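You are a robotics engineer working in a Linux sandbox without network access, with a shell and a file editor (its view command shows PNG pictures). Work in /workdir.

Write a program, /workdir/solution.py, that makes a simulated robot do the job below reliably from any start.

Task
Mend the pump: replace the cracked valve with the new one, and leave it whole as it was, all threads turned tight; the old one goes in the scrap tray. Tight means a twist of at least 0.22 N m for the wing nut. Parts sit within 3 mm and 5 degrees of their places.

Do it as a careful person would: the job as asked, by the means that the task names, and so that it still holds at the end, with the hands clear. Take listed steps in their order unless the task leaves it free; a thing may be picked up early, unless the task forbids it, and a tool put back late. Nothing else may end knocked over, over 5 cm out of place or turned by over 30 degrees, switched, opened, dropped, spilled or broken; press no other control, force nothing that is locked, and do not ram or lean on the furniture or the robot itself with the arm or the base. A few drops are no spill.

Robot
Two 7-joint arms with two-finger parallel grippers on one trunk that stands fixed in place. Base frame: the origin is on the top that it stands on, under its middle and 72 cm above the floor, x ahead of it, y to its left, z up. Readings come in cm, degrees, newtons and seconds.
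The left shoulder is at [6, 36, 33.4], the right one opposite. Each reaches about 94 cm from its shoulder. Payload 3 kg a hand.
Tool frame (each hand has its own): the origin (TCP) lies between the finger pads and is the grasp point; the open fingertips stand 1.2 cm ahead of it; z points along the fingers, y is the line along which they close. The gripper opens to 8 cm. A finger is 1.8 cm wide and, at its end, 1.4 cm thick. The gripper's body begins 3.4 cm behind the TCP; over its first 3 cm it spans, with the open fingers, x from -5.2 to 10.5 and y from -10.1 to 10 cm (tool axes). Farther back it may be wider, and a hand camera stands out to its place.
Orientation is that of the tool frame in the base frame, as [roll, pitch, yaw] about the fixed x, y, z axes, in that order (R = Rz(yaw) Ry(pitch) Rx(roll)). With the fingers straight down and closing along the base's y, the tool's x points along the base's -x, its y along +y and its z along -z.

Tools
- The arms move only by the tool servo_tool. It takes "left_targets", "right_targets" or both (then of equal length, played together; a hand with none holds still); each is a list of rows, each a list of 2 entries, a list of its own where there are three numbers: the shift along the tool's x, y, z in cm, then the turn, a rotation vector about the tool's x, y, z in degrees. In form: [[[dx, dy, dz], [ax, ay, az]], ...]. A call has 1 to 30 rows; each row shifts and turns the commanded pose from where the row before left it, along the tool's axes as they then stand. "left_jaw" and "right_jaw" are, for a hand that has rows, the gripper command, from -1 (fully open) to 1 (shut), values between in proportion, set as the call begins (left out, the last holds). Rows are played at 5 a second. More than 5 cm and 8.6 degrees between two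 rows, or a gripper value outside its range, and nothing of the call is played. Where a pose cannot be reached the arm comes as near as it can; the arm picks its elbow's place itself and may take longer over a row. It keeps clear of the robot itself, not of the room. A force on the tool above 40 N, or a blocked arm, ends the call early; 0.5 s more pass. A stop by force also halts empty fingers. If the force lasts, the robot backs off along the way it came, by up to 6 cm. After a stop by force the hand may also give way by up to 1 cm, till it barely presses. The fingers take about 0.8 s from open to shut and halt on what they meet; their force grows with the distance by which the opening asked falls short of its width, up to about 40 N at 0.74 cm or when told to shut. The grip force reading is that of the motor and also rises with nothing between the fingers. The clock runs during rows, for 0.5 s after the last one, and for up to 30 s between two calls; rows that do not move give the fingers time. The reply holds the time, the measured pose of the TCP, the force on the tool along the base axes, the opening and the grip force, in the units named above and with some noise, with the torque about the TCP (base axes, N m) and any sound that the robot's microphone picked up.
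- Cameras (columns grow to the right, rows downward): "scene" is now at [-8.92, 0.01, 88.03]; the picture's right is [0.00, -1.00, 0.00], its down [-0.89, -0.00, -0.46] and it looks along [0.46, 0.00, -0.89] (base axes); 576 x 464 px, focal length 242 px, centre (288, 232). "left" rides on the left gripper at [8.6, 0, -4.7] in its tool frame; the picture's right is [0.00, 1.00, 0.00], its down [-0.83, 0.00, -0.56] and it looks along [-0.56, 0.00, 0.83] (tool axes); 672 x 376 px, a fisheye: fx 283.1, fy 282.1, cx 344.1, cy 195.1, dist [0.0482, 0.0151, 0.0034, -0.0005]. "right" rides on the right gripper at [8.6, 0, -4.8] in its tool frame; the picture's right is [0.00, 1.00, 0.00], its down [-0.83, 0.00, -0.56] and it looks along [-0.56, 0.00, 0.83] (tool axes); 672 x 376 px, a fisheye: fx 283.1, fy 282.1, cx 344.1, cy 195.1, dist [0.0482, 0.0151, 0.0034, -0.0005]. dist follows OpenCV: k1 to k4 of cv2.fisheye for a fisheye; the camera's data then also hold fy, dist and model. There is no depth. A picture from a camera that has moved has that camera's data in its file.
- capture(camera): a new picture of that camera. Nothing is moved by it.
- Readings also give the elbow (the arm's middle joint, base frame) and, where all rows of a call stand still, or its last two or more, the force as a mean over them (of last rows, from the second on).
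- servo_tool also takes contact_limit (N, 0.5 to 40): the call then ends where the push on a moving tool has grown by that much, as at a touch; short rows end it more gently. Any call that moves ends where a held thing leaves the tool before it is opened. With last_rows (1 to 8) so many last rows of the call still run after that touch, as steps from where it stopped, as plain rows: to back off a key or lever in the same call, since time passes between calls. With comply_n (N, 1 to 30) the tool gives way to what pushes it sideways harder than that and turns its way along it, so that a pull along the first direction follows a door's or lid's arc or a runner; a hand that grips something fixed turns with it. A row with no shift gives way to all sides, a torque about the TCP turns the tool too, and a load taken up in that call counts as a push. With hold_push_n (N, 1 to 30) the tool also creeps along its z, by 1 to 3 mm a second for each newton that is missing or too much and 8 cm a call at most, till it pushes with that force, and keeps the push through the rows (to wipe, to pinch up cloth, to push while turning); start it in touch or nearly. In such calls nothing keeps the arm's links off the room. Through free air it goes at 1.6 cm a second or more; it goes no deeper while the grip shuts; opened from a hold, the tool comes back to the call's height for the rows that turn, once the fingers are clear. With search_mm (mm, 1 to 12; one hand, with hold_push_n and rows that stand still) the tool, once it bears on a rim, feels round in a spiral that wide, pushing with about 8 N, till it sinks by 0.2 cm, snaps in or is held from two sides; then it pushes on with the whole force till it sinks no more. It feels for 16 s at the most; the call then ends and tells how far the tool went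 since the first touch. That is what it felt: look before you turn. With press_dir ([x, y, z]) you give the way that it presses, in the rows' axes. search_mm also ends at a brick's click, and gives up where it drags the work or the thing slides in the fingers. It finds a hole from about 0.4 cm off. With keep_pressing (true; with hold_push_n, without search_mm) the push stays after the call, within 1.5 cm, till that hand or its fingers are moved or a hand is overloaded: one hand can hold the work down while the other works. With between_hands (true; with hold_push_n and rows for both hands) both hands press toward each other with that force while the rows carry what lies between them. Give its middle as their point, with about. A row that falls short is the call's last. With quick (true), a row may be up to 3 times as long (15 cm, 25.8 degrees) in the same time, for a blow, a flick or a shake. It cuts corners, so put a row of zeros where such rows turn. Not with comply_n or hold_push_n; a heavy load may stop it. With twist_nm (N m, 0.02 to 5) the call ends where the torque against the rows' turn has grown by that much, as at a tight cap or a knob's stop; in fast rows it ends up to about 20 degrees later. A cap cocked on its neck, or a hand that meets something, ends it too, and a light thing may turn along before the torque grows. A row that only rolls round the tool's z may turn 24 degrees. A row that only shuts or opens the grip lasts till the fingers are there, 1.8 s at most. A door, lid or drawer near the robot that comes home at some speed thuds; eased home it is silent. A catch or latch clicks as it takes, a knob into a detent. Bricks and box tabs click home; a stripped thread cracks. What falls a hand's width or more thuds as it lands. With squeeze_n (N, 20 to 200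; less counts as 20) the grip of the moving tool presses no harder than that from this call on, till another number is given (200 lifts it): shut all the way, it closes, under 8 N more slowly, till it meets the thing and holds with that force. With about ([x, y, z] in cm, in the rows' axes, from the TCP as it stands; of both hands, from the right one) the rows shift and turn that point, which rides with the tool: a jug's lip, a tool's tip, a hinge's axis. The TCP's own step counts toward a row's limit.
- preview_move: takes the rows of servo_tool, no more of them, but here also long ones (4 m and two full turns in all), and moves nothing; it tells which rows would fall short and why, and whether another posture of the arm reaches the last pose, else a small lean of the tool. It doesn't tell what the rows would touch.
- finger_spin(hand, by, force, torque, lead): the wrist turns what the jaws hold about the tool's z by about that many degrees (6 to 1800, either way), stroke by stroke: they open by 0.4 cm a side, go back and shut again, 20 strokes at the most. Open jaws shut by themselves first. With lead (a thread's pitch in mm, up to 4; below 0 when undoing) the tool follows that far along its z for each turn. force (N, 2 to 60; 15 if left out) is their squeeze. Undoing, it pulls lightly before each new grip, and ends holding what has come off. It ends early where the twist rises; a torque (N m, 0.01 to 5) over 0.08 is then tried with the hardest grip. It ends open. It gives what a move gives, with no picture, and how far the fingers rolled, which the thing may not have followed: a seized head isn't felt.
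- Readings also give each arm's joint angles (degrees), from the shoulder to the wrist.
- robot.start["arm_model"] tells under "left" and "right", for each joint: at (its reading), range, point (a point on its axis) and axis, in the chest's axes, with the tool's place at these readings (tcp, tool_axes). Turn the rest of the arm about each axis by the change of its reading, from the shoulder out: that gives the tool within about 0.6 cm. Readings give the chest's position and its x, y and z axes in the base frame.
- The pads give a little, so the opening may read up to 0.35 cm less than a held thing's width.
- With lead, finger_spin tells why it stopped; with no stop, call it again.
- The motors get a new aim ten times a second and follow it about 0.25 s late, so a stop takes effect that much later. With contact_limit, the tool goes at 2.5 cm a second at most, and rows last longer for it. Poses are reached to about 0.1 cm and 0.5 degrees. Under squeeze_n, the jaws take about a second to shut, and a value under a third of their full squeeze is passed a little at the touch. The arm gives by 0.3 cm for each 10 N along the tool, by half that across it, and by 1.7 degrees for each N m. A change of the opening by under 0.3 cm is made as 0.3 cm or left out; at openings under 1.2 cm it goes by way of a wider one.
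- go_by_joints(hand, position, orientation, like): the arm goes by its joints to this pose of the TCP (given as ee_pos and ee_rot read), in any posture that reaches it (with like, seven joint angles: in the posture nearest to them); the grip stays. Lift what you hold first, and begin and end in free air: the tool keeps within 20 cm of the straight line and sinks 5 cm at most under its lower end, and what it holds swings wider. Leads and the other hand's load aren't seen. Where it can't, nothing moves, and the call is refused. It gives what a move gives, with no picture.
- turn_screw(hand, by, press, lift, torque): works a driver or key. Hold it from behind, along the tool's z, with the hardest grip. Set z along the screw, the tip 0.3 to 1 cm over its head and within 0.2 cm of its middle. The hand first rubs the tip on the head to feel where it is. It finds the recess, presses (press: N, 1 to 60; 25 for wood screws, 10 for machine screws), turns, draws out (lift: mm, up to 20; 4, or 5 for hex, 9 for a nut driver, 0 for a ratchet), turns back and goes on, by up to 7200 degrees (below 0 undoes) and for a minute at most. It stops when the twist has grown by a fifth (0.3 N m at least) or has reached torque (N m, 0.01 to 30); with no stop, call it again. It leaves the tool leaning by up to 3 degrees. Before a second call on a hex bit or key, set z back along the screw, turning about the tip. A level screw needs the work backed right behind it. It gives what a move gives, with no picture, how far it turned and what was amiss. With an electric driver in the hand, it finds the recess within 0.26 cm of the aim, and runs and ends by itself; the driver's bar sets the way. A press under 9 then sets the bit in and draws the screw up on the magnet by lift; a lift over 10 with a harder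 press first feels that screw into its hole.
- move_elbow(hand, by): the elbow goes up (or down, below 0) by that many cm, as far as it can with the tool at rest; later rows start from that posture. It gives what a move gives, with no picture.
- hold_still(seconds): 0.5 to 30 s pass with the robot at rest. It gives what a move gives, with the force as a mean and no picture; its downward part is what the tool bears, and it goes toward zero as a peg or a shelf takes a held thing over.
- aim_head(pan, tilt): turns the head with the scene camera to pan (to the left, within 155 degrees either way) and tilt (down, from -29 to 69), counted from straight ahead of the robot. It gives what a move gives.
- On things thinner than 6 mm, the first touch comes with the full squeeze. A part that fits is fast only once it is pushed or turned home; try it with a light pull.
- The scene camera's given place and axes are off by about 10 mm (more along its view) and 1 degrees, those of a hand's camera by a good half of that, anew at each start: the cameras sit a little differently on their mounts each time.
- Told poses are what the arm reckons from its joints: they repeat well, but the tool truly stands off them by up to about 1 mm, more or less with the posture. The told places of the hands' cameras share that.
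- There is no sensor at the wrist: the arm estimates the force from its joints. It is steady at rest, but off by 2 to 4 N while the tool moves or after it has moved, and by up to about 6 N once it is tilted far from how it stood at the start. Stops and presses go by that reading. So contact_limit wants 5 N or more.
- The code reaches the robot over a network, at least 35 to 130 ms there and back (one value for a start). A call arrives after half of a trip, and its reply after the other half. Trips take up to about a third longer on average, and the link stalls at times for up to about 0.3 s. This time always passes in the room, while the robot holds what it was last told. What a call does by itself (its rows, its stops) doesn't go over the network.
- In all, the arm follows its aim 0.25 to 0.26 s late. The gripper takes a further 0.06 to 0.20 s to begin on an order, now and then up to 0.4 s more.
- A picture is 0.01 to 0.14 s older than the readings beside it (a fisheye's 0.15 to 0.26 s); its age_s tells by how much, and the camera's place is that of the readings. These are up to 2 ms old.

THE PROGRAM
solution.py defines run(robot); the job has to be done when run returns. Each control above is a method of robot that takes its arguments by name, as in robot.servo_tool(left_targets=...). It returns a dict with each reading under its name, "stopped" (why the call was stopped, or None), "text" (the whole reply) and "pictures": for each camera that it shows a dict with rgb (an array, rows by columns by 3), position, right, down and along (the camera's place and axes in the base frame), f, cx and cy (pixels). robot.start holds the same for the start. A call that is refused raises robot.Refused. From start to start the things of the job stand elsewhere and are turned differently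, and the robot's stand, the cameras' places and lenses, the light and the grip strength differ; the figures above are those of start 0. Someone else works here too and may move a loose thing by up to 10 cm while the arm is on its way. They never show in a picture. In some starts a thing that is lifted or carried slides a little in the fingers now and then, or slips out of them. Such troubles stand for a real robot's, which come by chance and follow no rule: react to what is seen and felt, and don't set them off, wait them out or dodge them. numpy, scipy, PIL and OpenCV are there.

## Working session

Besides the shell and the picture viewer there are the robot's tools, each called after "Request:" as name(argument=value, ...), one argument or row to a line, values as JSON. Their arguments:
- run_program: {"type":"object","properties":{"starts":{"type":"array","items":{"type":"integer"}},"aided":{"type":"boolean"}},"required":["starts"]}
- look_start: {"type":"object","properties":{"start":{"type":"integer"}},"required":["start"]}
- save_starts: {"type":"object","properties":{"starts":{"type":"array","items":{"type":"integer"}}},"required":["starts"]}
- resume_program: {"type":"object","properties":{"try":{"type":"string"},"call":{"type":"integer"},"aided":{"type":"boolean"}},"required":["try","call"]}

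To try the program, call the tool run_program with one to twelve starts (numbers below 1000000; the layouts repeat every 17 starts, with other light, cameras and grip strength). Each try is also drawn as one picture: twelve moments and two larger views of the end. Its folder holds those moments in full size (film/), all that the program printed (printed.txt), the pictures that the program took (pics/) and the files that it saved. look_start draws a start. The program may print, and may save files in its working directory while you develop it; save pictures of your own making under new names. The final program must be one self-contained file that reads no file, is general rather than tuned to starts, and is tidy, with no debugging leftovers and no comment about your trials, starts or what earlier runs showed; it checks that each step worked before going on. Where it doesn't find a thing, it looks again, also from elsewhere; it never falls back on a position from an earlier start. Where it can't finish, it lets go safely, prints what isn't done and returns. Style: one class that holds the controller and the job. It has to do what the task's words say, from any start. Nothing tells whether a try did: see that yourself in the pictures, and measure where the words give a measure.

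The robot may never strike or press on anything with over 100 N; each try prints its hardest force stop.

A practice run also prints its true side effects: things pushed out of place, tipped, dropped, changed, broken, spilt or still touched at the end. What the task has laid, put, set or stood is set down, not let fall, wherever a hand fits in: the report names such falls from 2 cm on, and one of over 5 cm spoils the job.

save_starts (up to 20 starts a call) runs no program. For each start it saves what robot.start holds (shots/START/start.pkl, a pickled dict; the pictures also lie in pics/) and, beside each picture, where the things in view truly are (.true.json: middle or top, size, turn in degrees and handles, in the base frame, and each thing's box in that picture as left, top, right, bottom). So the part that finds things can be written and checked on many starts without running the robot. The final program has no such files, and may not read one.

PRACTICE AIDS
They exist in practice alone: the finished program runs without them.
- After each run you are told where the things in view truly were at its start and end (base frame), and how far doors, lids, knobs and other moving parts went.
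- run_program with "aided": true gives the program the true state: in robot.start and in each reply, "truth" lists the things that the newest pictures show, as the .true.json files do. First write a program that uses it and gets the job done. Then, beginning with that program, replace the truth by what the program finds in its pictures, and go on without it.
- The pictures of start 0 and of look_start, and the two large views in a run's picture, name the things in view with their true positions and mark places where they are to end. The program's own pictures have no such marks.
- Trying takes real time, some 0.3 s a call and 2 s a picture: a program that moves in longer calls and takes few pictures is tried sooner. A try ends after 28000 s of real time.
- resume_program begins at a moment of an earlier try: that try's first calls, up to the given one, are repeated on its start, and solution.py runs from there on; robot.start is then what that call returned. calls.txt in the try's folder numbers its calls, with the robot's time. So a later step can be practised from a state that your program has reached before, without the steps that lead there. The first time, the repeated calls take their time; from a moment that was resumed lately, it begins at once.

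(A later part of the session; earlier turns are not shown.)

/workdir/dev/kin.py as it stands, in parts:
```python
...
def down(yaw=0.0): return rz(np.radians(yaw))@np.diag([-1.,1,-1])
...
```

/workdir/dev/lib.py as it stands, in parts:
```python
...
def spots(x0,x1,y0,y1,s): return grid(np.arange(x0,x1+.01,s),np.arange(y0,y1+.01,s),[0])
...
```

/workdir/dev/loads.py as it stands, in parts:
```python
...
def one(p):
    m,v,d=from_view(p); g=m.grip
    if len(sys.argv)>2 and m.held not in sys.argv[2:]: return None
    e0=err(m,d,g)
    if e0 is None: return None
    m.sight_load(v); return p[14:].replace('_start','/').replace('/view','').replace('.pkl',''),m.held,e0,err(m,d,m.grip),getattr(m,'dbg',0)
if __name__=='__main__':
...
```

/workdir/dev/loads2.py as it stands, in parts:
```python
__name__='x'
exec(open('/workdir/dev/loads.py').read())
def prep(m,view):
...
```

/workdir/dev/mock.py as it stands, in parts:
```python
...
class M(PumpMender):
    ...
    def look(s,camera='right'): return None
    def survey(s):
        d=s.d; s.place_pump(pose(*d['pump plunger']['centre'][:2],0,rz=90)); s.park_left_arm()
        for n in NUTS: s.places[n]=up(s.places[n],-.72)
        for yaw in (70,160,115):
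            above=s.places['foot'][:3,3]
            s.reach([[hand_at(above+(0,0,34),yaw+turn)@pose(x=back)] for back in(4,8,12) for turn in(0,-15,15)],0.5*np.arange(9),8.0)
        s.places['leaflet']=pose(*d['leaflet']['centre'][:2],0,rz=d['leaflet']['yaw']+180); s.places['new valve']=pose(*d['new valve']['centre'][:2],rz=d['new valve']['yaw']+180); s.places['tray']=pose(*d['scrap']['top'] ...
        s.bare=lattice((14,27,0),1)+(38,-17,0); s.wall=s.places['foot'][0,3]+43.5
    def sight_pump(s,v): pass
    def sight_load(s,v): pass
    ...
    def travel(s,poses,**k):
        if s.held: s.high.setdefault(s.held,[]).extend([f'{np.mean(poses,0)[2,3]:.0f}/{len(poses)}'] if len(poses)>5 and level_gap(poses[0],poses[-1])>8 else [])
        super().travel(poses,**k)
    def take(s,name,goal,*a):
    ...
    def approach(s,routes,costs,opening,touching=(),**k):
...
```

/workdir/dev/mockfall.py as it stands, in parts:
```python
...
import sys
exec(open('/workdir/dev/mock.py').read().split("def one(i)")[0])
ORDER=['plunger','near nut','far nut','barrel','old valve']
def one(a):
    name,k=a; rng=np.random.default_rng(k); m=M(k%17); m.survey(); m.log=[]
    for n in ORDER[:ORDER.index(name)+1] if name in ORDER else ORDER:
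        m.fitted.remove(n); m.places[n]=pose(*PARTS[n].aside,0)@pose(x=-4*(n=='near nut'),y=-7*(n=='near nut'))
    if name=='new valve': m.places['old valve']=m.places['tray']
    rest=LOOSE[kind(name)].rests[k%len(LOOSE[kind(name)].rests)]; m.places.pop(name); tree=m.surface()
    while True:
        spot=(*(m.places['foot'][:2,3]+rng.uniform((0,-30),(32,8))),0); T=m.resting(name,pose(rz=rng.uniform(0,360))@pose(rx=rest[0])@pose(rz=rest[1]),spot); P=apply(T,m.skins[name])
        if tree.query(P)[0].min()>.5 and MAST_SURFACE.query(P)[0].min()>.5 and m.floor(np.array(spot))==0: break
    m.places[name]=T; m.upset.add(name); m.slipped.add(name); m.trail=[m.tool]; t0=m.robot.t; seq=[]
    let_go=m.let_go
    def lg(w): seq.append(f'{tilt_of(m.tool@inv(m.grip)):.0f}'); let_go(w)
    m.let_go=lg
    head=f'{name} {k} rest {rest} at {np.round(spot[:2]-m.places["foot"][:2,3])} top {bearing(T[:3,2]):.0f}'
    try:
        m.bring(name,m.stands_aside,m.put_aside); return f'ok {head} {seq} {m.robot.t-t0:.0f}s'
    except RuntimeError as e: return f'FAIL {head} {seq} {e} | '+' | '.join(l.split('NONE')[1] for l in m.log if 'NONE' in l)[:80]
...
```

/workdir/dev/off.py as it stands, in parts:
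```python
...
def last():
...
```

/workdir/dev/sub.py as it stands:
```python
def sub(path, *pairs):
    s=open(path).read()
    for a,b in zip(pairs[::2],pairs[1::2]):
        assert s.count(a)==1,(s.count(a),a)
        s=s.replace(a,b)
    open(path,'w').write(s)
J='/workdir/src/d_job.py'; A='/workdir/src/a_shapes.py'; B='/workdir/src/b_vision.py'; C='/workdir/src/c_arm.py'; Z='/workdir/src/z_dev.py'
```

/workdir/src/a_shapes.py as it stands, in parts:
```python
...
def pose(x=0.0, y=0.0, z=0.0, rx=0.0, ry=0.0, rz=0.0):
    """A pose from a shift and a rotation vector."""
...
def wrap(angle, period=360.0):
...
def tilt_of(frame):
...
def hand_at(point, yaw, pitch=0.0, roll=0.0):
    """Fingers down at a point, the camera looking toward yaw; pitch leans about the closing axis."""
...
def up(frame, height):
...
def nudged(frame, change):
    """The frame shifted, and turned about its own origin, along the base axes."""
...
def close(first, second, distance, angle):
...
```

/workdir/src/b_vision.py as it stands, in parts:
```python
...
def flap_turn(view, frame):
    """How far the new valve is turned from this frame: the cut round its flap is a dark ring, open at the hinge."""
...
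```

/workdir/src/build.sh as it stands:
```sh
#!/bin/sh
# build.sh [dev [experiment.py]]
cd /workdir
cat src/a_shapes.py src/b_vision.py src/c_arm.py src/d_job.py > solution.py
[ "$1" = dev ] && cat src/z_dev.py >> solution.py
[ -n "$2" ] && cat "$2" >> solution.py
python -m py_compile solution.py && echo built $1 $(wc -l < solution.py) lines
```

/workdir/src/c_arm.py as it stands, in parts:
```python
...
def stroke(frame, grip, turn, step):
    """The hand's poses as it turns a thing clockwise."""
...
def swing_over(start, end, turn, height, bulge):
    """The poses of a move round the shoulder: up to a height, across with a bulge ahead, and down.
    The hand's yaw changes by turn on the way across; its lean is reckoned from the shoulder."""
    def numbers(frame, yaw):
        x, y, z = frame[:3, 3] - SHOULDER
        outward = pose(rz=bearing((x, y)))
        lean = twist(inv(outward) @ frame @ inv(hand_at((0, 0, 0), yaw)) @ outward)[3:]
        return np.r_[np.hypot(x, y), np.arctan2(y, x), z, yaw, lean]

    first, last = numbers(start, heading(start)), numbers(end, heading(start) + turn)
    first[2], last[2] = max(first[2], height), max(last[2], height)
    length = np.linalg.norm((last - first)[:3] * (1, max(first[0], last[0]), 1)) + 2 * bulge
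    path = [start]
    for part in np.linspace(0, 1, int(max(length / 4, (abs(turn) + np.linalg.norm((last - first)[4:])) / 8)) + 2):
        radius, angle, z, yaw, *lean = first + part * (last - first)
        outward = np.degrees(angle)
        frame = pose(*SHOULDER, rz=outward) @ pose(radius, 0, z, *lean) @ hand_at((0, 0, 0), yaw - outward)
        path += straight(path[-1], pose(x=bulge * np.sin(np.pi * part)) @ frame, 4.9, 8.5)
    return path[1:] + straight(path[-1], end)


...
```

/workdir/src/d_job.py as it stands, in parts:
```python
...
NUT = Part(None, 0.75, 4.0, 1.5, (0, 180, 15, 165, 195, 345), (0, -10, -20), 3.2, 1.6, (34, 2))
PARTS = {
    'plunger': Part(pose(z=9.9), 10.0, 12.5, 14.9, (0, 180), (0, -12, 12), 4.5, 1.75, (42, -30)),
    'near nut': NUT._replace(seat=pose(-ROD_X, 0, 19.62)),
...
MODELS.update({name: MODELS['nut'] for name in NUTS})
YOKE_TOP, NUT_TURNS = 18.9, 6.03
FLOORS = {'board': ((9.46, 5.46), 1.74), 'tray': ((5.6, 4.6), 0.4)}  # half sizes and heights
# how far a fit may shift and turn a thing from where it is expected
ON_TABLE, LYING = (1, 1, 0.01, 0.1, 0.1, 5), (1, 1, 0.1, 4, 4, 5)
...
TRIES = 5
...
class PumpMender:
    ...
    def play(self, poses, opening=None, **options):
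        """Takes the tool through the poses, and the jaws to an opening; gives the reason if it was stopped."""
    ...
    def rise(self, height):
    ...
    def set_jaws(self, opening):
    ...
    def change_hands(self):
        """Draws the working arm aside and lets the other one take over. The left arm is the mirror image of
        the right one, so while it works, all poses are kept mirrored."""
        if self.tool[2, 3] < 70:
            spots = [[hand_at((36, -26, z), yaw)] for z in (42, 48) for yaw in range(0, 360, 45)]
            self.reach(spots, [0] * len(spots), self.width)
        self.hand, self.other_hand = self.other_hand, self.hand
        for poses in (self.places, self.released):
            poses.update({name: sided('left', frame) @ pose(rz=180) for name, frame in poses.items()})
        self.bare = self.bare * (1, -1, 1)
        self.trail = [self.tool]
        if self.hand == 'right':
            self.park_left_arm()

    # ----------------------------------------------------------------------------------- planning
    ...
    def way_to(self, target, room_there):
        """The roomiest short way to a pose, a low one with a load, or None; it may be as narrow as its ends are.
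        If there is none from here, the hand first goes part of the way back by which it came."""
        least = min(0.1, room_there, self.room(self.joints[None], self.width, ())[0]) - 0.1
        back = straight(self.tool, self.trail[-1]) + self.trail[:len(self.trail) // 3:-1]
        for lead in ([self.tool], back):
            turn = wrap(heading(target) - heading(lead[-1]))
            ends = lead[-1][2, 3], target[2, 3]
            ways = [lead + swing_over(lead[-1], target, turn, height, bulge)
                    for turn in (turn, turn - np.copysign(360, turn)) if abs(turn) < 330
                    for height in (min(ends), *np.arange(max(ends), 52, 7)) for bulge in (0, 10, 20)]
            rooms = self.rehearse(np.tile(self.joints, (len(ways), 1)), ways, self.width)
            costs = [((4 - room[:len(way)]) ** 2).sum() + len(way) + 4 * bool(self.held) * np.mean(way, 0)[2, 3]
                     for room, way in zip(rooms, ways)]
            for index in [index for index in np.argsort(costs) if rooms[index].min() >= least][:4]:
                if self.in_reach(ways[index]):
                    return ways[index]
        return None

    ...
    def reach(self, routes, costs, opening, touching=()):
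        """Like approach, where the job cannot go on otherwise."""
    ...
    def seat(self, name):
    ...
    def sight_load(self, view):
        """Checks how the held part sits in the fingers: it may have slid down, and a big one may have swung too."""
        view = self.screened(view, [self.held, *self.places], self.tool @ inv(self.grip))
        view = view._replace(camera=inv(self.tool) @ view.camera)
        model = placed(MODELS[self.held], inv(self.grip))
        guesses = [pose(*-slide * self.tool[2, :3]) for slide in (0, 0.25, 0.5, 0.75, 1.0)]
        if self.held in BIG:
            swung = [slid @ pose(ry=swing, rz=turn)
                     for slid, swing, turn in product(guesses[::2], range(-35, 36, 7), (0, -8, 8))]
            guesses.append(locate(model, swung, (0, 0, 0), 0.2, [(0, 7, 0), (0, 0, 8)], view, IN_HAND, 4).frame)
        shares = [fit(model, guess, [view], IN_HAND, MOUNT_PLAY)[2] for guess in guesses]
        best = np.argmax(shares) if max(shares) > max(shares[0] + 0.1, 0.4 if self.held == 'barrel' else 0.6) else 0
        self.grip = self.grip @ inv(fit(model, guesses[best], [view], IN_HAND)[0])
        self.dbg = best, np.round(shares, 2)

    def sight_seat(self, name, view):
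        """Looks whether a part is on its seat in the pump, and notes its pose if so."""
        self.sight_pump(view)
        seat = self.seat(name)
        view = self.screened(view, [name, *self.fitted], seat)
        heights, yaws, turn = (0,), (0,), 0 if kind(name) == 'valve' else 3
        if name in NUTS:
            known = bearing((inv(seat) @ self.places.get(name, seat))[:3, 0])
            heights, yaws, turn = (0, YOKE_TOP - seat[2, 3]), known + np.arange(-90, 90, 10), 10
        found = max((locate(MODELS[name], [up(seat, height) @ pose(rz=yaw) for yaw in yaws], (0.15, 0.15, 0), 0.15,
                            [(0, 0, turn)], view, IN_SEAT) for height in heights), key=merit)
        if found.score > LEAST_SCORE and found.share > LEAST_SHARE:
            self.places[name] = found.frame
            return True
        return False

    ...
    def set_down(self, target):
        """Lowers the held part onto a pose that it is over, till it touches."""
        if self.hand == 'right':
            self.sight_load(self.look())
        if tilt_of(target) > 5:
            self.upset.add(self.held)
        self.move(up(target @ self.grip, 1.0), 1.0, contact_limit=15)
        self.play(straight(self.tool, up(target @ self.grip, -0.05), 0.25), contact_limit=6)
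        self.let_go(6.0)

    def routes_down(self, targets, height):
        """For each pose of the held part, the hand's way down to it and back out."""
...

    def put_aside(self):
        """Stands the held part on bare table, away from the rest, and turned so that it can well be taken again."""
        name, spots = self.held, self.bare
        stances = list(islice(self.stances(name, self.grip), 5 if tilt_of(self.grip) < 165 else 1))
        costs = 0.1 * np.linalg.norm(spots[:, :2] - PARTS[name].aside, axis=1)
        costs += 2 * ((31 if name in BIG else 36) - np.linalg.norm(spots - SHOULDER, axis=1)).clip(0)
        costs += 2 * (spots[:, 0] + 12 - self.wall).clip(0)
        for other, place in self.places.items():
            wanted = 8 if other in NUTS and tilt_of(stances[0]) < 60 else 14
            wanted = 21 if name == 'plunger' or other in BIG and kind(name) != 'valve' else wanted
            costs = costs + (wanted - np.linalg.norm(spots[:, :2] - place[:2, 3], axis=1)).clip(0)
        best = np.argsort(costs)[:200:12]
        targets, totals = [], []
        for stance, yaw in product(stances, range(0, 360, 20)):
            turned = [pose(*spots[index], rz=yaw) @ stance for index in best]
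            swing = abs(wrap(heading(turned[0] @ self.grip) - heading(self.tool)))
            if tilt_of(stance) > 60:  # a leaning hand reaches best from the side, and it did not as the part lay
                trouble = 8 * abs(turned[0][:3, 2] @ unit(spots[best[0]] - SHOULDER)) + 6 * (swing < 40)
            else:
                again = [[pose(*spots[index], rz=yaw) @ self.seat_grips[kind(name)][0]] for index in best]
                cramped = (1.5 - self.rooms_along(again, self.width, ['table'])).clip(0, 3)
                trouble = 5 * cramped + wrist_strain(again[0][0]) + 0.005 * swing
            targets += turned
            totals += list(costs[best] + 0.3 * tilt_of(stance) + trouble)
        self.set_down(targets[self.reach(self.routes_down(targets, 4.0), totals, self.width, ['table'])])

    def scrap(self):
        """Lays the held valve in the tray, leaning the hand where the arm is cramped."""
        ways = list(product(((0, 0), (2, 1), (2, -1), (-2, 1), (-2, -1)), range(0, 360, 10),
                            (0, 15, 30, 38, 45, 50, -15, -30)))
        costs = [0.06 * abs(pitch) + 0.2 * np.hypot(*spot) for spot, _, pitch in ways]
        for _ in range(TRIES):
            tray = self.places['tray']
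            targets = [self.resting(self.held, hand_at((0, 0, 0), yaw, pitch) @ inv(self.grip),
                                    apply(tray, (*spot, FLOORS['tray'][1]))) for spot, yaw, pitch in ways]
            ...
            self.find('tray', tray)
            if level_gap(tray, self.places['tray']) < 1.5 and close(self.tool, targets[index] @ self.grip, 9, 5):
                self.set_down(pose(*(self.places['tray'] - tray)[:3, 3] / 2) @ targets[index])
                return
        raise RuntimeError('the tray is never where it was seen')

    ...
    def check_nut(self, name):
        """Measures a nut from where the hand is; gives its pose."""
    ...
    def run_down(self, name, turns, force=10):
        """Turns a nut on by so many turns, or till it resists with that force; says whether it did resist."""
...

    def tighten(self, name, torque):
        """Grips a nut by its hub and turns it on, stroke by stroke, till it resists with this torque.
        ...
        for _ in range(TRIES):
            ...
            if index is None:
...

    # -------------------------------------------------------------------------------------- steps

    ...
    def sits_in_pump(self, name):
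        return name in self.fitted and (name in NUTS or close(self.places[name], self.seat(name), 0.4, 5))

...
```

```bash
cd /workdir; cat > /tmp/e1.py <<'EOF'
exec(open('/workdir/dev/sub.py').read())
s=open(J).read()
a=s.index('    def tighten(self, name, torque):'); b=s.index('    # -------------------------------------------------------------------------------------- steps')
s=s[:a]+'''    def wring(self, name, turn, torque):
        """Turns the gripped nut on by that much at most, and lets go; says whether it resisted with this torque."""
        for _ in range(turn // 6):
            stopped = self.play([nudged(self.tool, np.array([0, 0, 0, 0, 0, -6]))] * 3)
            tight = self.state['right_ft_torque'][2] > torque
            if tight or stopped:
                break
        self.set_jaws(NUT.opening)
        self.rise(4.0)
        return self.check_nut(name)[2, 3] < YOKE_TOP + 0.35 and tight

    def tighten(self, name, torque):
        """Grips a nut by its hub and turns it on, stroke by stroke, till it resists with this torque.
        Where the hand has no room for a stroke that moves it, the fingertips push the wing instead."""
        ways = [(yaw, pitch, turn, turn - wrap(yaw, 180))
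                for yaw, pitch, turn in product((0, 180, -20, 160), (0, -10), (96, 72, 48, 24))]
        ways = [way for way in ways if way[3] > WING_PLAY]
        grips = [hand_at((0, 0, NUT.height), yaw, pitch) for yaw, pitch, *_ in ways]
        costs = [0.05 * abs(pitch) - 0.04 * past + 0.05 * (past - turn) for _, pitch, turn, past in ways]
        for _ in range(TRIES):
            nut = self.places[name]
            routes = [[up(nut @ grip, 4), *stroke(nut, grip, way[2], 24)] for grip, way in zip(grips, ways)]
            index = self.approach(routes, costs, NUT.opening, self.fitted)
            if index is not None and close(self.check_nut(name), nut, 1.0, 8):
                self.take(name, self.places[name] @ grips[index])
                if self.wring(name, ways[index][2], torque):
                    return
            if close(self.places[name], nut, 1.0, 8) and self.run_down(name, 0.5, force=28):
                return
        raise RuntimeError(f'the {name} does not get tight')

'''+s[b:]
open(J,'w').write(s)
sub(J,"YOKE_TOP, NUT_TURNS = 18.9, 6.03\n","YOKE_TOP, NUT_TURNS = 18.9, 6.03\nWING_PLAY = 24  # how far the pads slide round a nut's hub before they meet its wings\n",
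"        self.dbg = best, np.round(shares, 2)\n","",
"""            self.places[name] = found.frame
            return True
""","""            self.places[name] = found.frame @ pose(rz=flap_turn(view, found.frame) if name == 'new valve' else 0)
            return True
""",
"close(self.places[name], self.seat(name), 0.4, 5))","close(self.places[name], self.seat(name), 0.4, 4))",
"""        if self.hand == 'right':
            self.sight_load(self.look())
        if tilt_of(target) > 5:""","""        if tilt_of(target) > 5:""",
'''    def put_aside(self):
        """Stands the held part on bare table, away from the rest, and turned so that it can well be taken again."""
''','''    def spare_places(self):
        """Poses for the held part on bare table, and their costs: it should stand away from the rest, and be
        turned so that it can well be taken again."""
''',
"costs += 2 * (spots[:, 0] + 12 - self.wall).clip(0)","costs += 2 * (spots[:, 0] + (19 if name == 'plunger' else 12) - self.wall).clip(0)",
"""        self.set_down(targets[self.reach(self.routes_down(targets, 4.0), totals, self.width, ['table'])])
""","""        return targets, totals

    def put_aside(self):
        \"\"\"Stands the held part on the table; chooses the place anew if the part swings in the fingers on the way.\"\"\"
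        for _ in range(3):
            grip, (targets, costs) = self.grip, self.spare_places()
            target = targets[self.reach(self.routes_down(targets, 4.0), costs, self.width, ['table'])]
            if self.hand == 'right':
                self.sight_load(self.look())
            if close(grip, self.grip, 2.0, 10):
                break
        self.set_down(target)
""",
"""close(self.tool, targets[index] @ self.grip, 9, 5):
""","""close(self.tool, targets[index] @ self.grip, 9, 5):
                self.sight_load(self.look())
""",
"""            ways = [lead + swing_over(lead[-1], target, turn, height, bulge)
                    for turn in (turn, turn - np.copysign(360, turn)) if abs(turn) < 330
                    for height in (min(ends), *np.arange(max(ends), 52, 7)) for bulge in (0, 10, 20)]
""","""            heights = [min(ends) - sag for sag in ((0, 4, 9) if self.held else (0,))] + [*np.arange(max(ends), 52, 7)]
            ways = [lead + swing_over(lead[-1], target, turn, height, bulge)
                    for turn in (turn, turn - np.copysign(360, turn)) if abs(turn) < 330
                    for height in heights for bulge in (0, 10, 20)]
""",
"4.5, 1.75, (42, -30))","4.5, 1.75, (39, -29))")
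sub(C,'''    """The poses of a move round the shoulder: up to a height, across with a bulge ahead, and down.
    The hand's yaw''','''    """The poses of a move round the shoulder: up to a height, across with a bulge ahead, and down.
    A height under both ends makes the way sag toward the lower one.
    The hand's yaw''',
"    length = np.linalg.norm(","    lowest = min(first[2], last[2])\n    length = np.linalg.norm(",
"        outward = np.degrees(angle)\n","        outward, z = np.degrees(angle), max(z - (lowest - height) * np.sin(np.pi * part), lowest)\n")
sub('/workdir/dev/loads.py',"getattr(m,'dbg',0)","(0,)")
sub('/workdir/dev/mock.py',"s.places['foot'][0,3]+43.5","s.places['foot'][0,3]+45.5",
"f'{np.mean(poses,0)[2,3]:.0f}/{len(poses)}'","f'{np.mean(poses,0)[2,3]:.0f}/{len(poses)}/x{np.max(poses,0)[0,3]:.0f}'")
EOF
python /tmp/e1.py; export OMP_NUM_THREADS=1; time python dev/mock.py $(seq 0 16) | cut -c1-330; grep -h "wall" runs/025*/log.txt | head -2
```

```text
0 ok 488 worst 0.8 reposes 20 qmax3 22 asides 5 none [] high 26/24/x48,28/24/x48 15/16/x39,15/16/x39 15/18/x37,15/18/x37 24/18/x44,23/18/x44 23/27/x44 11/32/x36,15/17/x38 ['41,-31', '37,-1', '30,-9', '42,-9', '36,10'] cpu 34
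1 ok 425 worst 0.7 reposes 10 qmax3 24 asides 4 none [] high 28/21/x39,28/21/x39 15/11/x34,15/16/x36 15/15/x37,15/15/x37 24/15/x46,24/16/x46 16/23/x27 15/19/x26 ['38,-29', '34,2', '37,-6', '46,-9'] cpu 24
2 ok 435 worst 0.7 reposes 12 qmax3 24 asides 4 none [] high 28/21/x39,28/21/x39 13/16/x36,15/16/x36 15/20/x38,15/20/x38 24/15/x43,23/20/x44 18/23/x27 15/16/x28 ['38,-29', '34,2', '34,-6', '43,-8'] cpu 25
3 ok 436 worst 0.7 reposes 13 qmax3 25 asides 4 none [] high 28/21/x39,28/21/x39 13/16/x36,15/16/x36 22/17/x42,21/17/x42 24/15/x42,26/15/x42 18/23/x27 15/16/x28 ['38,-29', '34,2', '42,-0', '42,-8'] cpu 24
4 ok 469 worst 0.4 reposes 21 qmax3 20 asides 4 none [] high 28/19/x39,28/19/x39 13/21/x43,13/22/x43 13/18/x38,13/18/x38 24/19/x44,23/19/x44 24/40/x32 21/16/x28 ['38,-36', '34,2', '36,-6', '44,-10'] cpu 25
5 ok 420 worst 0.5 reposes 7 qmax3 22 asides 4 none [] high 28/21/x39,28/21/x39 13/16/x36,15/16/x36 21/14/x36,21/17/x36 24/20/x43,23/20/x43 18/23/x27 22/20/x32 ['38,-29', '34,2', '36,10', '42,-8'] cpu 24
6 ok 441 worst 0.7 reposes 15 qmax3 25 asides 4 none [] high 28/21/x39,28/21/x39 13/16/x36,15/16/x36 15/13/x41,21/17/x41 24/15/x42,26/15/x42 18/23/x27 15/15/x27 ['38,-29', '34,2', '41,7', '42,-8'] cpu 23
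7 ok 429 worst 0.4 reposes 10 qmax3 24 asides 4 none [] high 28/21/x39,28/21/x39 13/17/x37,15/17/x37 13/17/x39,13/18/x39 24/20/x43,23/20/x43 18/17/x28 22/24/x29 ['38,-29', '36,1', '38,9', '42,-8'] cpu 24
8 ok 460 worst 0.7 reposes 14 qmax3 24 asides 5 none ['insert'] high 28/21/x39,28/21/x39 13/16/x36,15/16/x36 13/20/x38,13/20/x38 24/15/x43,23/20/x44 18/23/x27 6/6/x24,20/12/x24 ['38,-29', '34,2', '34,-6', '43,-8', '24,-3'] cpu 25
9 ok 431 worst 0.3 reposes 9 qmax3 24 asides 4 none [] high 28/21/x39,28/21/x39 13/17/x37,15/17/x37 15/19/x37,15/14/x32 24/20/x43,23/20/x43 18/23/x27 15/14/x28 ['38,-29', '36,2', '32,-5', '42,-8'] cpu 23
10 ok 440 worst 0.7 reposes 13 qmax3 24 asides 4 none [] high 28/21/x39,28/21/x39 13/16/x36,15/16/x36 13/20/x43,13/20/x43 26/15/x46,26/16/x46 16/23/x27 15/23/x35 ['38,-29', '34,2', '41,-2', '46,-9'] cpu 24
11 ok 442 worst 0.8 reposes 13 qmax3 25 asides 4 none [] high 26/25/x48,28/25/x48 15/15/x37,15/15/x37 13/24/x49,13/19/x40 24/19/x45,23/19/x45 18/23/x33 15/15/x28 ['39,-29', '34,2', '34,-6', '43,-8'] cpu 23
12 ok 426 worst 0.8 reposes 8 qmax3 24 asides 4 none [] high 26/22/x41,28/22/x41 13/16/x38,13/17/x38 15/14/x41,15/14/x41 24/20/x45,26/15/x42 18/23/x33 15/17/x35 ['39,-29', '34,-2', '41,2', '42,-8'] cpu 25
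13 ok 484 worst 0.7 reposes 20 qmax3 24 asides 5 none [] high 26/22/x41,28/22/x41 13/16/x38,15/16/x38 15/14/x42,15/14/x42 24/15/x42,26/15/x42 18/23/x33 6/29/x25,22/18/x33 ['39,-29', '34,2', '42,2', '42,-8', '25,-4'] cpu 32
14 ok 518 worst 0.3 reposes 23 qmax3 25 asides 6 none ['pick', 'pick', 'insert'] high 28/21/x39,28/21/x39 13/16/x36,15/16/x36 21/16/x41,21/16/x41 24/15/x42,26/15/x42 16/15/x26 37/45/x25,21/28/x42,15/15/x31 ['38,-29', '34,2', '41,7', '42,-8', '27,6'] cpu 43
15 ok 425 worst 0.9 reposes 9 qmax3 25 asides 4 none [] high 26/22/x41,28/22/x41 13/16/x38,15/16/x38 15/14/x42,15/14/x42 24/15/x42,26/15/x42 18/23/x33 22/17/x30 ['39,-29', '34,2', '42,2', '42,-8'] cpu 25
16 ok 441 worst 0.7 reposes 14 qmax3 25 asides 4 none [] high 28/21/x39,28/21/x39 13/16/x36,15/16/x36 15/20/x41,15/15/x37 24/15/x46,26/16/x46 16/23/x27 13/15/x25 ['38,-29', '34,2', '37,-6', '46,-9'] cpu 24
real	4m2.439s
user	7m17.737s
sys	0m8.814s
```

```bash
cd /workdir; cat > /tmp/e1.py <<'EOF'
exec(open('/workdir/dev/sub.py').read())
sub(C,"max(z - (lowest - height) * np.sin(np.pi * part), lowest)","max(z - (lowest - height) * np.sin(np.pi * part) ** 2, lowest)")
sub(J,"((0, 4, 9) if self.held","((0, 5, 10) if self.held")
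EOF
python /tmp/e1.py; export OMP_NUM_THREADS=1; time python dev/mock.py 0 1 2 4 11 12 | cut -c1-330
```

```text
0 ok 487 worst 0.8 reposes 20 qmax3 22 asides 5 none [] high 26/24/x48,25/24/x48 13/16/x39,13/16/x39 15/18/x37,15/18/x37 24/18/x44,24/18/x44 23/27/x44 11/32/x36,15/17/x38 ['41,-31', '37,-1', '30,-9', '42,-9', '36,10'] cpu 34
1 ok 422 worst 0.7 reposes 9 qmax3 24 asides 4 none [] high 26/21/x39,25/21/x39 15/11/x34,15/16/x36 15/15/x37,15/15/x37 24/15/x46,24/16/x46 15/23/x27 13/19/x26 ['38,-29', '34,2', '37,-6', '46,-9'] cpu 25
2 ok 435 worst 0.7 reposes 12 qmax3 24 asides 4 none [] high 26/21/x39,25/21/x39 13/16/x36,13/16/x36 13/20/x38,15/20/x38 24/15/x43,23/20/x44 18/23/x27 15/16/x28 ['38,-29', '34,2', '34,-6', '43,-8'] cpu 24
4 ok 468 worst 0.4 reposes 21 qmax3 20 asides 4 none [] high 24/19/x39,25/19/x39 11/21/x43,13/22/x43 13/18/x38,13/18/x38 24/14/x44,23/19/x44 24/40/x32 21/16/x28 ['38,-36', '34,2', '36,-6', '44,-10'] cpu 24
11 ok 442 worst 0.8 reposes 13 qmax3 25 asides 4 none [] high 26/25/x48,25/25/x48 13/15/x37,15/15/x37 11/24/x49,13/19/x40 22/19/x45,23/19/x45 18/23/x33 15/15/x28 ['39,-29', '34,2', '34,-6', '43,-8'] cpu 23
12 ok 427 worst 0.8 reposes 8 qmax3 24 asides 4 none [] high 26/22/x41,25/22/x41 13/16/x38,13/17/x38 15/14/x41,15/14/x41 24/20/x45,26/15/x42 18/23/x33 15/17/x35 ['39,-29', '34,-2', '41,2', '42,-8'] cpu 25
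real	1m27.001s
user	2m33.055s
sys	0m2.909s
```

```bash
cd /workdir; cat > /tmp/e1.py <<'EOF'
exec(open('/workdir/dev/sub.py').read())
sub(C,"    A height under both ends makes the way sag toward the lower one.\n","","    lowest = min(first[2], last[2])\n","",
"outward, z = np.degrees(angle), max(z - (lowest - height) * np.sin(np.pi * part) ** 2, lowest)","outward = np.degrees(angle)")
sub(J,"            heights = [min(ends) - sag for sag in ((0, 5, 10) if self.held else (0,))] + [*np.arange(max(ends), 52, 7)]\n","",
"for height in heights for bulge","for height in (min(ends), *np.arange(max(ends), 52, 7)) for bulge")
EOF
python /tmp/e1.py; diff <(sed -n '/def way_to/,/def rooms_along/p' dev/d_job_v6.py) <(sed -n '/def way_to/,/def rooms_along/p' src/d_job.py) && echo way_to same; export OMP_NUM_THREADS=1; python dev/mockfall.py plunger 16 | cut -c1-170; src/build.sh dev
```

```text
way_to same
built dev 1606 linesmultiprocessing.pool.RemoteTraceback: 
"""
Traceback (most recent call last):
  File "/workdir/dev/mockfall.py", line 20, in one
    m.bring(name,m.stands_aside,m.put_aside); return f'ok {head} {seq} {m.robot.t-t0:.0f}s'
    ~~~~~~~^^^^^^^^^^^^^^^^^^^^^^^^^^^^^^^^^
  File "<string>", line 1450, in bring
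  File "<string>", line 65, in put_aside
  File "<string>", line 1242, in put_aside
  File "<string>", line 1232, in spare_places
KeyError: 'plunger'
"""

The above exception was the direct cause of the following exception:

Traceback (most recent call last):
  File "/workdir/dev/mockfall.py", line 25, in <module>
    for r in Pool(2,maxtasksperchild=1).map(one,[(sys.argv[1].replace('_',' '),k) for k in ks],1): print(r)
             ~~~~~~~~~~~~~~~~~~~~~~~~~~~~~~^^^^^^^^^^^^^^^^^^^^^^^^^^^^^^^^^^^^^^^^^^^^^^^^^^^^^^
KeyError: 'plunger'
```

```bash
cd /workdir; python - <<'EOF'
exec(open('/workdir/dev/sub.py').read())
sub('/workdir/dev/mockfall.py',"    if name=='new valve': m.places","    m.seat_grips.update(plunger=[hand_at((0,0,14.9),0),hand_at((0,0,14.9),180)],barrel=[hand_at((0,0,12.9),y) for y in (42,138)],valve=[hand_at((0,0,2.35),y) for y in (0,6,-6,12)])\n    if name=='new valve': m.places",
"rng.uniform((0,-30),(32,8))","rng.uniform(*(((10,-55),(36,0)) if name=='plunger' else ((0,-30),(32,8))))")
EOF
export OMP_NUM_THREADS=1; python dev/mockfall.py plunger 24 2>&1 | cut -c1-170
```

```text
ok plunger 0 rest (85, 0) at [ 27. -40.] top -75 ['0'] 41s
ok plunger 1 rest (85, 30) at [ 35. -38.] top 62 ['85', '85', '0'] 70s
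ok plunger 2 rest (85, -30) at [ 17. -39.] top -157 ['85', '0'] 44s
ok plunger 3 rest (85, 60) at [ 12. -42.] top -162 ['85', '0'] 33s
ok plunger 4 rest (85, -60) at [ 35. -27.] top -99 ['85', '85', '0'] 83s
ok plunger 5 rest (85, 0) at [ 31. -11.] top 96 ['85', '0'] 55s
ok plunger 6 rest (85, 30) at [ 24. -36.] top 43 ['0'] 19s
ok plunger 7 rest (85, -30) at [26. -6.] top -171 ['0'] 19s
ok plunger 8 rest (85, 60) at [19. -1.] top 25 ['85', '85', '0'] 74s
ok plunger 9 rest (85, -60) at [ 33. -39.] top 127 ['85', '0'] 53s
ok plunger 10 rest (85, 0) at [ 35. -44.] top -152 ['0'] 19s
ok plunger 11 rest (85, 30) at [ 13. -28.] top 127 ['85', '0'] 56s
ok plunger 12 rest (85, -30) at [17. -3.] top -22 ['0'] 17s
FAIL plunger 13 rest (85, 60) at [32. -8.] top -158 [] the hand cannot get at the plunger |  best room -0.9 |  best room -0.9 |  best room -2.0
ok plunger 14 rest (85, -60) at [ 32. -35.] top 163 ['85', '0'] 47s
ok plunger 15 rest (85, 0) at [ 28. -10.] top 34 ['0'] 19s
ok plunger 16 rest (85, 30) at [ 25. -31.] top -56 ['0'] 17s
ok plunger 17 rest (85, -30) at [ 32. -46.] top 111 ['0'] 27s
ok plunger 18 rest (85, 60) at [ 20. -16.] top 11 ['85', '85', '0'] 64s
ok plunger 19 rest (85, -60) at [21. -4.] top 9 ['85', '0'] 40s
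ok plunger 20 rest (85, 0) at [ 17. -30.] top -46 ['0'] 16s
ok plunger 21 rest (85, 30) at [ 30. -22.] top 166 ['0'] 23s
ok plunger 22 rest (85, -30) at [ 20. -44.] top -58 ['85', '85', '0'] 73s
ok plunger 23 rest (85, 60) at [ 28. -20.] top -44 ['85', '85', '0'] 82s
```

Request:
run_program(
  starts=[146,151,155,148,132,102,110,115,156,157,158,159],
  aided=true,
)

```text
start 146: the program ran to its end; ended at 482 s after 297 calls; force stops 1, the hardest at 40 N; side effects: gp body is still touched; picture: runs/028_start146/film.png
truly, at the start (base frame, cm): new valve middle [16.0, -5.0, 1.1], turned 63.0 degrees; pump barrel middle [8.9, 15.0, 12.6], turned -90.0 degrees; pump plunger middle [12.0, 15.0, 17.9], turned -90.0 degrees; wing nut middle [12.0, 21.4, 20.1], turned -90.0 degrees; wing nut middle [12.0, 8.6, 20.1], turned -90.0 degrees; scrap top [4.0, -21.0, 0.4], turned 0.0 degrees; leaflet middle [36.2, 51.4, 13.3], turned -78.0 degrees
truly, at the end (base frame, cm): new valve middle [11.9, 15.1, 6.1], turned -91.0 degrees; pump barrel middle [43.5, 3.1, 8.8], turned -3.0 degrees; pump plunger middle [36.0, -21.1, 8.1], turned -100.0 degrees; wing nut middle [41.8, -0.9, 1.2], turned 111.0 degrees; wing nut middle [33.9, 2.0, 1.2], turned 80.0 degrees; cracked valve middle [2.3, -19.7, 1.5], turned -90.0 degrees; scrap top [4.0, -21.0, 0.4], turned 0.0 degrees
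Trying to put in the barrel: the hand did not get where it should (stopped in row 3 (right hand): the force on the tool changed by as much as was asked; the commanded pose now lies on the row's line, as far along as the tool got)
Trying to put in the barrel: the hand did not get where it should (stopped in row 4 (right hand): the force on the tool changed by as much as was asked; the commanded pose now lies on the row's line, as far along as the tool got)
Trying to put in the barrel: the hand did not get where it should (stopped in row 3 (right hand): the force on the tool changed by as much as was asked; the commanded pose now lies on the row's line, as far along as the tool got)
Trying to put in the barrel: the hand did not get where it should (stopped in row 3 (right hand): the force on the tool changed by as much as was asked; the commanded pose now lies on the row's line, as far along as the tool got)
Trying to put in the barrel: the hand did not get where it should (stopped in row 3 (right hand): the force on the tool changed by as much as was asked; the commanded pose now lies on the row's line, as far along as the tool got)
Trying to let go: the hand did not get where it should (stopped in row 4 (right hand): the force on the tool passed its limit at 40 N (the readings are from after the stop); the commanded pose is now the measured one)
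Trying to let go: the hand did not get where it should (stopped in row 4 (right hand): the force on the tool changed by as much as was asked; the commanded pose now lies on the row's line, as far along as the tool got)
Trying to let go: the hand did not get where it should (stopped in row 4 (right hand): the force on the tool changed by as much as was asked; the commanded pose now lies on the row's line, as far along as the tool got)
Trying to let go: the hand did not get where it should (stopped in row 4 (right hand): the force on the tool changed by as much as was asked; the commanded pose now lies on the row's line, as far along as the tool got)
Trying to let go: the hand did not get where it should (stopped in row 3 (right hand): the force on the tool changed by as much as was asked; the commanded pose now lies on the row's line, as far along as the tool got)
Not done: put in the barrel, put in the far nut, run the far nut down, put in the near nut, run the near nut down, tighten the near nut, tighten the far nut, tighten the near nut, put in the plunger, clear the hand

start 151: the program ran to its end; ended at 722 s after 484 calls; force stops 0; side effects: none; picture: runs/028_start151/film.png
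truly, at the start (base frame, cm): new valve middle [20.2, -2.4, 1.1], turned -176.0 degrees; pump barrel middle [13.9, 20.0, 12.6], turned -90.0 degrees; pump plunger middle [17.0, 20.0, 17.9], turned -90.0 degrees; wing nut middle [17.0, 26.4, 20.1], turned -90.0 degrees; wing nut middle [17.0, 13.6, 20.1], turned -90.0 degrees; scrap top [9.0, -16.0, 0.4], turned 0.0 degrees; leaflet middle [43.9, 37.1, 13.3], turned -71.0 degrees
truly, at the end (base frame, cm): new valve middle [17.0, 20.1, 6.1], turned -88.0 degrees; pump barrel middle [13.9, 20.0, 12.7], turned -91.0 degrees; pump plunger middle [17.1, 19.9, 18.0], turned -91.0 degrees; wing nut middle [17.0, 26.4, 20.1], turned 115.0 degrees; wing nut middle [17.0, 13.6, 20.1], turned -99.0 degrees; cracked valve middle [9.5, -15.3, 1.5], turned -141.0 degrees; scrap top [9.0, -16.0, 0.4], turned 0.0 degrees
Trying to put in the far nut: the far nut slipped out of the fingers
Trying to run the far nut down: the far nut is not down on the yoke
The pump is mended.

start 155: the program ran to its end; ended at 739 s after 619 calls; force stops 0; side effects: none; picture: runs/028_start155/film.png
truly, at the start (base frame, cm): new valve middle [19.5, -6.9, 1.1], turned -126.0 degrees; pump barrel middle [8.9, 15.0, 12.6], turned -90.0 degrees; pump plunger middle [12.0, 15.0, 17.9], turned -90.0 degrees; wing nut middle [12.0, 21.4, 20.1], turned -90.0 degrees; wing nut middle [12.0, 8.6, 20.1], turned -90.0 degrees; scrap top [4.0, -21.0, 0.4], turned 0.0 degrees; leaflet middle [31.5, 41.5, 13.3], turned -75.0 degrees
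truly, at the end (base frame, cm): new valve middle [39.3, 8.9, 1.1], turned -173.0 degrees; pump barrel middle [31.6, -7.6, 7.3], turned -100.0 degrees; pump plunger middle [36.9, -29.0, 8.1], turned -100.0 degrees; wing nut middle [41.0, -3.1, 1.2], turned 80.0 degrees; wing nut middle [33.9, 1.9, 1.2], turned 80.0 degrees; cracked valve middle [4.0, -20.3, 1.5], turned -153.0 degrees; scrap top [4.0, -21.0, 0.4], turned 0.0 degrees; leaflet middle [31.5, 41.5, 13.3], turned -75.0 degrees
Trying to put in the new valve: the new valve does not stay where it is put
Trying to put in the new valve: the new valve does not stay where it is put
Trying to put in the new valve: the new valve does not stay where it is put
Trying to put in the new valve: the new valve does not stay where it is put
Trying to put in the new valve: the new valve slipped out of the fingers
Not done: put in the new valve, put in the barrel, put in the far nut, run the far nut down, put in the near nut, run the near nut down, tighten the near nut, tighten the far nut, tighten the near nut, put in the plunger, clear the hand

start 148: the program ran to its end; ended at 734 s after 477 calls; force stops 0; side effects: none; picture: runs/028_start148/film.png
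truly, at the start (base frame, cm): new valve middle [30.5, 11.8, 1.1], turned 18.0 degrees; pump barrel middle [13.9, 20.0, 12.6], turned -90.0 degrees; pump plunger middle [17.0, 20.0, 17.9], turned -90.0 degrees; wing nut middle [17.0, 26.4, 20.1], turned -90.0 degrees; wing nut middle [17.0, 13.6, 20.1], turned -90.0 degrees; scrap top [9.0, -16.0, 0.4], turned 0.0 degrees; leaflet middle [42.8, 40.4, 13.3], turned -76.0 degrees
truly, at the end (base frame, cm): new valve middle [17.0, 20.1, 6.1], turned -90.0 degrees; pump barrel middle [14.0, 20.0, 12.7], turned -90.0 degrees; pump plunger middle [17.1, 20.0, 18.0], turned -90.0 degrees; wing nut middle [17.0, 26.4, 20.1], turned 164.0 degrees; wing nut middle [17.0, 13.6, 20.1], turned -115.0 degrees; cracked valve middle [9.0, -15.8, 1.5], turned -139.0 degrees; scrap top [9.0, -16.0, 0.4], turned 0.0 degrees
Trying to put in the new valve: the new valve slipped out of the fingers
The pump is mended.

start 132: the program ran to its end; ended at 891 s after 581 calls; force stops 0; side effects: none; picture: runs/028_start132/film.png
truly, at the start (base frame, cm): new valve middle [9.6, 2.0, 1.1], turned -163.0 degrees; pump barrel middle [13.9, 20.0, 12.6], turned -90.0 degrees; pump plunger middle [17.0, 20.0, 17.9], turned -90.0 degrees; wing nut middle [17.0, 26.4, 20.1], turned -90.0 degrees; wing nut middle [17.0, 13.6, 20.1], turned -90.0 degrees; scrap top [9.0, -16.0, 0.4], turned 0.0 degrees; leaflet middle [49.5, 39.9, 13.3], turned -93.0 degrees
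truly, at the end (base frame, cm): pump barrel middle [13.9, 20.0, 12.7], turned -90.0 degrees; pump plunger middle [16.9, 20.0, 18.0], turned -91.0 degrees; wing nut middle [17.0, 26.4, 20.1], turned 149.0 degrees; wing nut middle [17.0, 13.6, 20.1], turned 118.0 degrees; cracked valve middle [8.7, -16.0, 1.5], turned -142.0 degrees; scrap top [9.0, -16.0, 0.4], turned 0.0 degrees
Trying to take out the far nut: the far nut slipped out of the fingers
Trying to put in the near nut: the near nut slipped out of the fingers
The pump is mended.

start 102: the program ran to its end; ended at 1219 s after 657 calls; force stops 0; side effects: gp plunger on the floor; picture: runs/028_start102/film.png
truly, at the start (base frame, cm): new valve middle [11.8, -11.1, 1.1], turned -87.0 degrees; pump barrel middle [13.9, 10.0, 12.6], turned -90.0 degrees; pump plunger middle [17.0, 10.0, 17.9], turned -90.0 degrees; wing nut middle [17.0, 16.4, 20.1], turned -90.0 degrees; wing nut middle [17.0, 3.6, 20.1], turned -90.0 degrees; scrap top [21.5, -23.0, 0.4], turned -92.0 degrees; leaflet middle [47.8, 32.5, 13.3], turned -83.0 degrees
truly, at the end (base frame, cm): new valve middle [16.9, 10.0, 6.1], turned -88.0 degrees; pump barrel middle [13.8, 9.9, 12.7], turned -90.0 degrees; wing nut middle [17.0, 3.6, 20.1], turned 161.0 degrees; wing nut middle [17.0, 16.4, 20.1], turned 34.0 degrees; cracked valve middle [22.8, -21.9, 1.5], turned 138.0 degrees; scrap top [21.5, -23.0, 0.4], turned -92.0 degrees; leaflet middle [47.8, 32.5, 13.3], turned -83.0 degrees
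Trying to take out the far nut: the far nut slipped out of the fingers
Trying to put in the plunger: the plunger slipped out of the fingers
Trying to put in the plunger: cannot find the plunger
Trying to put in the plunger: cannot find the plunger
Trying to put in the plunger: cannot find the plunger
Trying to put in the plunger: cannot find the plunger
Not done: put in the plunger, clear the hand

start 110: the program ran to its end; ended at 690 s after 483 calls; force stops 0; side effects: none; picture: runs/028_start110/film.png
truly, at the start (base frame, cm): new valve middle [17.4, -10.6, 1.1], turned -123.0 degrees; pump barrel middle [8.9, 15.0, 12.6], turned -90.0 degrees; pump plunger middle [12.0, 15.0, 17.9], turned -90.0 degrees; wing nut middle [12.0, 21.4, 20.1], turned -90.0 degrees; wing nut middle [12.0, 8.6, 20.1], turned -90.0 degrees; scrap top [4.0, -21.0, 0.4], turned 0.0 degrees; leaflet middle [36.1, 48.4, 13.3], turned -93.0 degrees
truly, at the end (base frame, cm): new valve middle [12.0, 15.0, 6.1], turned -91.0 degrees; pump barrel middle [8.9, 15.0, 12.7], turned -91.0 degrees; pump plunger middle [12.0, 15.0, 18.0], turned -90.0 degrees; wing nut middle [12.0, 21.4, 20.1], turned 129.0 degrees; wing nut middle [12.0, 8.6, 20.1], turned 69.0 degrees; cracked valve middle [3.6, -21.3, 1.5], turned -147.0 degrees; scrap top [4.0, -21.0, 0.4], turned 0.0 degrees
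Trying to put in the barrel: the barrel slipped out of the fingers
The pump is mended.

start 115: the program ran to its end; ended at 1144 s after 702 calls; force stops 0; side effects: none; picture: runs/028_start115/film.png
truly, at the start (base frame, cm): new valve middle [9.6, 2.0, 1.1], turned -163.0 degrees; pump barrel middle [13.9, 20.0, 12.6], turned -90.0 degrees; pump plunger middle [17.0, 20.0, 17.9], turned -90.0 degrees; wing nut middle [17.0, 26.4, 20.1], turned -90.0 degrees; wing nut middle [17.0, 13.6, 20.1], turned -90.0 degrees; scrap top [9.0, -16.0, 0.4], turned 0.0 degrees; leaflet middle [49.5, 39.9, 13.3], turned -93.0 degrees
truly, at the end (base frame, cm): pump barrel middle [14.0, 20.0, 12.7], turned -90.0 degrees; pump plunger middle [17.1, 20.0, 18.0], turned 89.0 degrees; wing nut middle [17.0, 26.4, 20.1], turned 141.0 degrees; wing nut middle [17.0, 13.6, 20.1], turned -110.0 degrees; cracked valve middle [8.8, -15.0, 1.5], turned -143.0 degrees; scrap top [9.0, -16.0, 0.4], turned 0.0 degrees
Trying to take out the barrel: the barrel slipped out of the fingers
Trying to put in the new valve: the new valve slipped out of the fingers
Trying to put in the plunger: the plunger slipped out of the fingers
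Trying to put in the plunger: the plunger slipped out of the fingers
Trying to put in the plunger: the hand cannot get at the plunger
The pump is mended.

start 156: the program ran to its end; ended at 680 s after 451 calls; force stops 0; side effects: none; picture: runs/028_start156/film.png
truly, at the start (base frame, cm): new valve middle [20.4, -6.6, 1.1], turned -96.0 degrees; pump barrel middle [8.9, 15.0, 12.6], turned -90.0 degrees; pump plunger middle [12.0, 15.0, 17.9], turned -90.0 degrees; wing nut middle [12.0, 21.4, 20.1], turned -90.0 degrees; wing nut middle [12.0, 8.6, 20.1], turned -90.0 degrees; scrap top [4.0, -21.0, 0.4], turned 0.0 degrees; leaflet middle [36.1, 37.8, 13.3], turned -93.0 degrees
truly, at the end (base frame, cm): new valve middle [11.9, 15.0, 6.1], turned -90.0 degrees; pump barrel middle [8.9, 15.1, 12.7], turned -90.0 degrees; pump plunger middle [12.0, 15.0, 18.0], turned -91.0 degrees; wing nut middle [12.0, 21.4, 20.1], turned 135.0 degrees; wing nut middle [12.0, 8.6, 20.1], turned 80.0 degrees; cracked valve middle [2.0, -19.7, 1.5], turned -94.0 degrees; scrap top [4.0, -21.0, 0.4], turned 0.0 degrees
The pump is mended.

start 157: the program ran to its end; ended at 699 s after 464 calls; force stops 0; side effects: none; picture: runs/028_start157/film.png
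truly, at the start (base frame, cm): new valve middle [21.8, -8.5, 1.1], turned -160.0 degrees; pump barrel middle [8.9, 5.0, 12.6], turned -90.0 degrees; pump plunger middle [12.0, 5.0, 17.9], turned -90.0 degrees; wing nut middle [12.0, 11.4, 20.1], turned -90.0 degrees; wing nut middle [12.0, -1.4, 20.1], turned -90.0 degrees; scrap top [20.4, -24.4, 0.4], turned -115.0 degrees
truly, at the end (base frame, cm): new valve middle [12.0, 5.0, 6.1], turned -90.0 degrees; pump barrel middle [9.0, 5.0, 12.7], turned -90.0 degrees; pump plunger middle [12.1, 4.9, 18.0], turned -90.0 degrees; wing nut middle [12.0, 11.4, 20.1], turned 115.0 degrees; wing nut middle [12.0, -1.4, 20.1], turned -99.0 degrees; cracked valve middle [20.5, -24.3, 1.5], turned 99.0 degrees; scrap top [20.4, -24.4, 0.4], turned -115.0 degrees
Trying to put in the new valve: the fingers missed the new valve
The pump is mended.

start 158: the program ran to its end; ended at 675 s after 458 calls; force stops 0; side effects: none; picture: runs/028_start158/film.png
truly, at the start (base frame, cm): new valve middle [24.9, -10.3, 1.1], turned 20.0 degrees; pump barrel middle [8.9, 15.0, 12.6], turned -90.0 degrees; pump plunger middle [12.0, 15.0, 17.9], turned -90.0 degrees; wing nut middle [12.0, 21.4, 20.1], turned -90.0 degrees; wing nut middle [12.0, 8.6, 20.1], turned -90.0 degrees; scrap top [4.0, -21.0, 0.4], turned 0.0 degrees; leaflet middle [36.5, 44.6, 13.3], turned -90.0 degrees
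truly, at the end (base frame, cm): new valve middle [12.0, 15.0, 6.1], turned -91.0 degrees; pump barrel middle [8.9, 15.0, 12.7], turned -91.0 degrees; pump plunger middle [12.0, 15.0, 17.9], turned -93.0 degrees; wing nut middle [12.0, 21.4, 20.1], turned 126.0 degrees; wing nut middle [12.0, 8.6, 20.1], turned 79.0 degrees; cracked valve middle [4.5, -21.7, 1.5], turned -131.0 degrees; scrap top [4.0, -21.0, 0.4], turned 0.0 degrees
Trying to put in the plunger: the plunger slipped out of the fingers
The pump is mended.

start 159: the program ran to its end; ended at 633 s after 421 calls; force stops 0; side effects: none; picture: runs/028_start159/film.png
truly, at the start (base frame, cm): new valve middle [19.5, -2.3, 1.1], turned -11.0 degrees; pump barrel middle [8.9, 15.0, 12.6], turned -90.0 degrees; pump plunger middle [12.0, 15.0, 17.9], turned -90.0 degrees; wing nut middle [12.0, 21.4, 20.1], turned -90.0 degrees; wing nut middle [12.0, 8.6, 20.1], turned -90.0 degrees; scrap top [4.0, -21.0, 0.4], turned 0.0 degrees; leaflet middle [29.4, 45.8, 13.3], turned -90.0 degrees
truly, at the end (base frame, cm): new valve middle [12.0, 15.1, 6.1], turned -91.0 degrees; pump barrel middle [8.9, 15.0, 12.7], turned -90.0 degrees; pump plunger middle [12.0, 14.9, 18.0], turned -91.0 degrees; wing nut middle [12.0, 21.4, 20.1], turned 126.0 degrees; wing nut middle [12.0, 8.6, 20.1], turned 113.0 degrees; cracked valve middle [1.5, -19.9, 1.5], turned -91.0 degrees; scrap top [4.0, -21.0, 0.4], turned 0.0 degrees
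The pump is mended.
```

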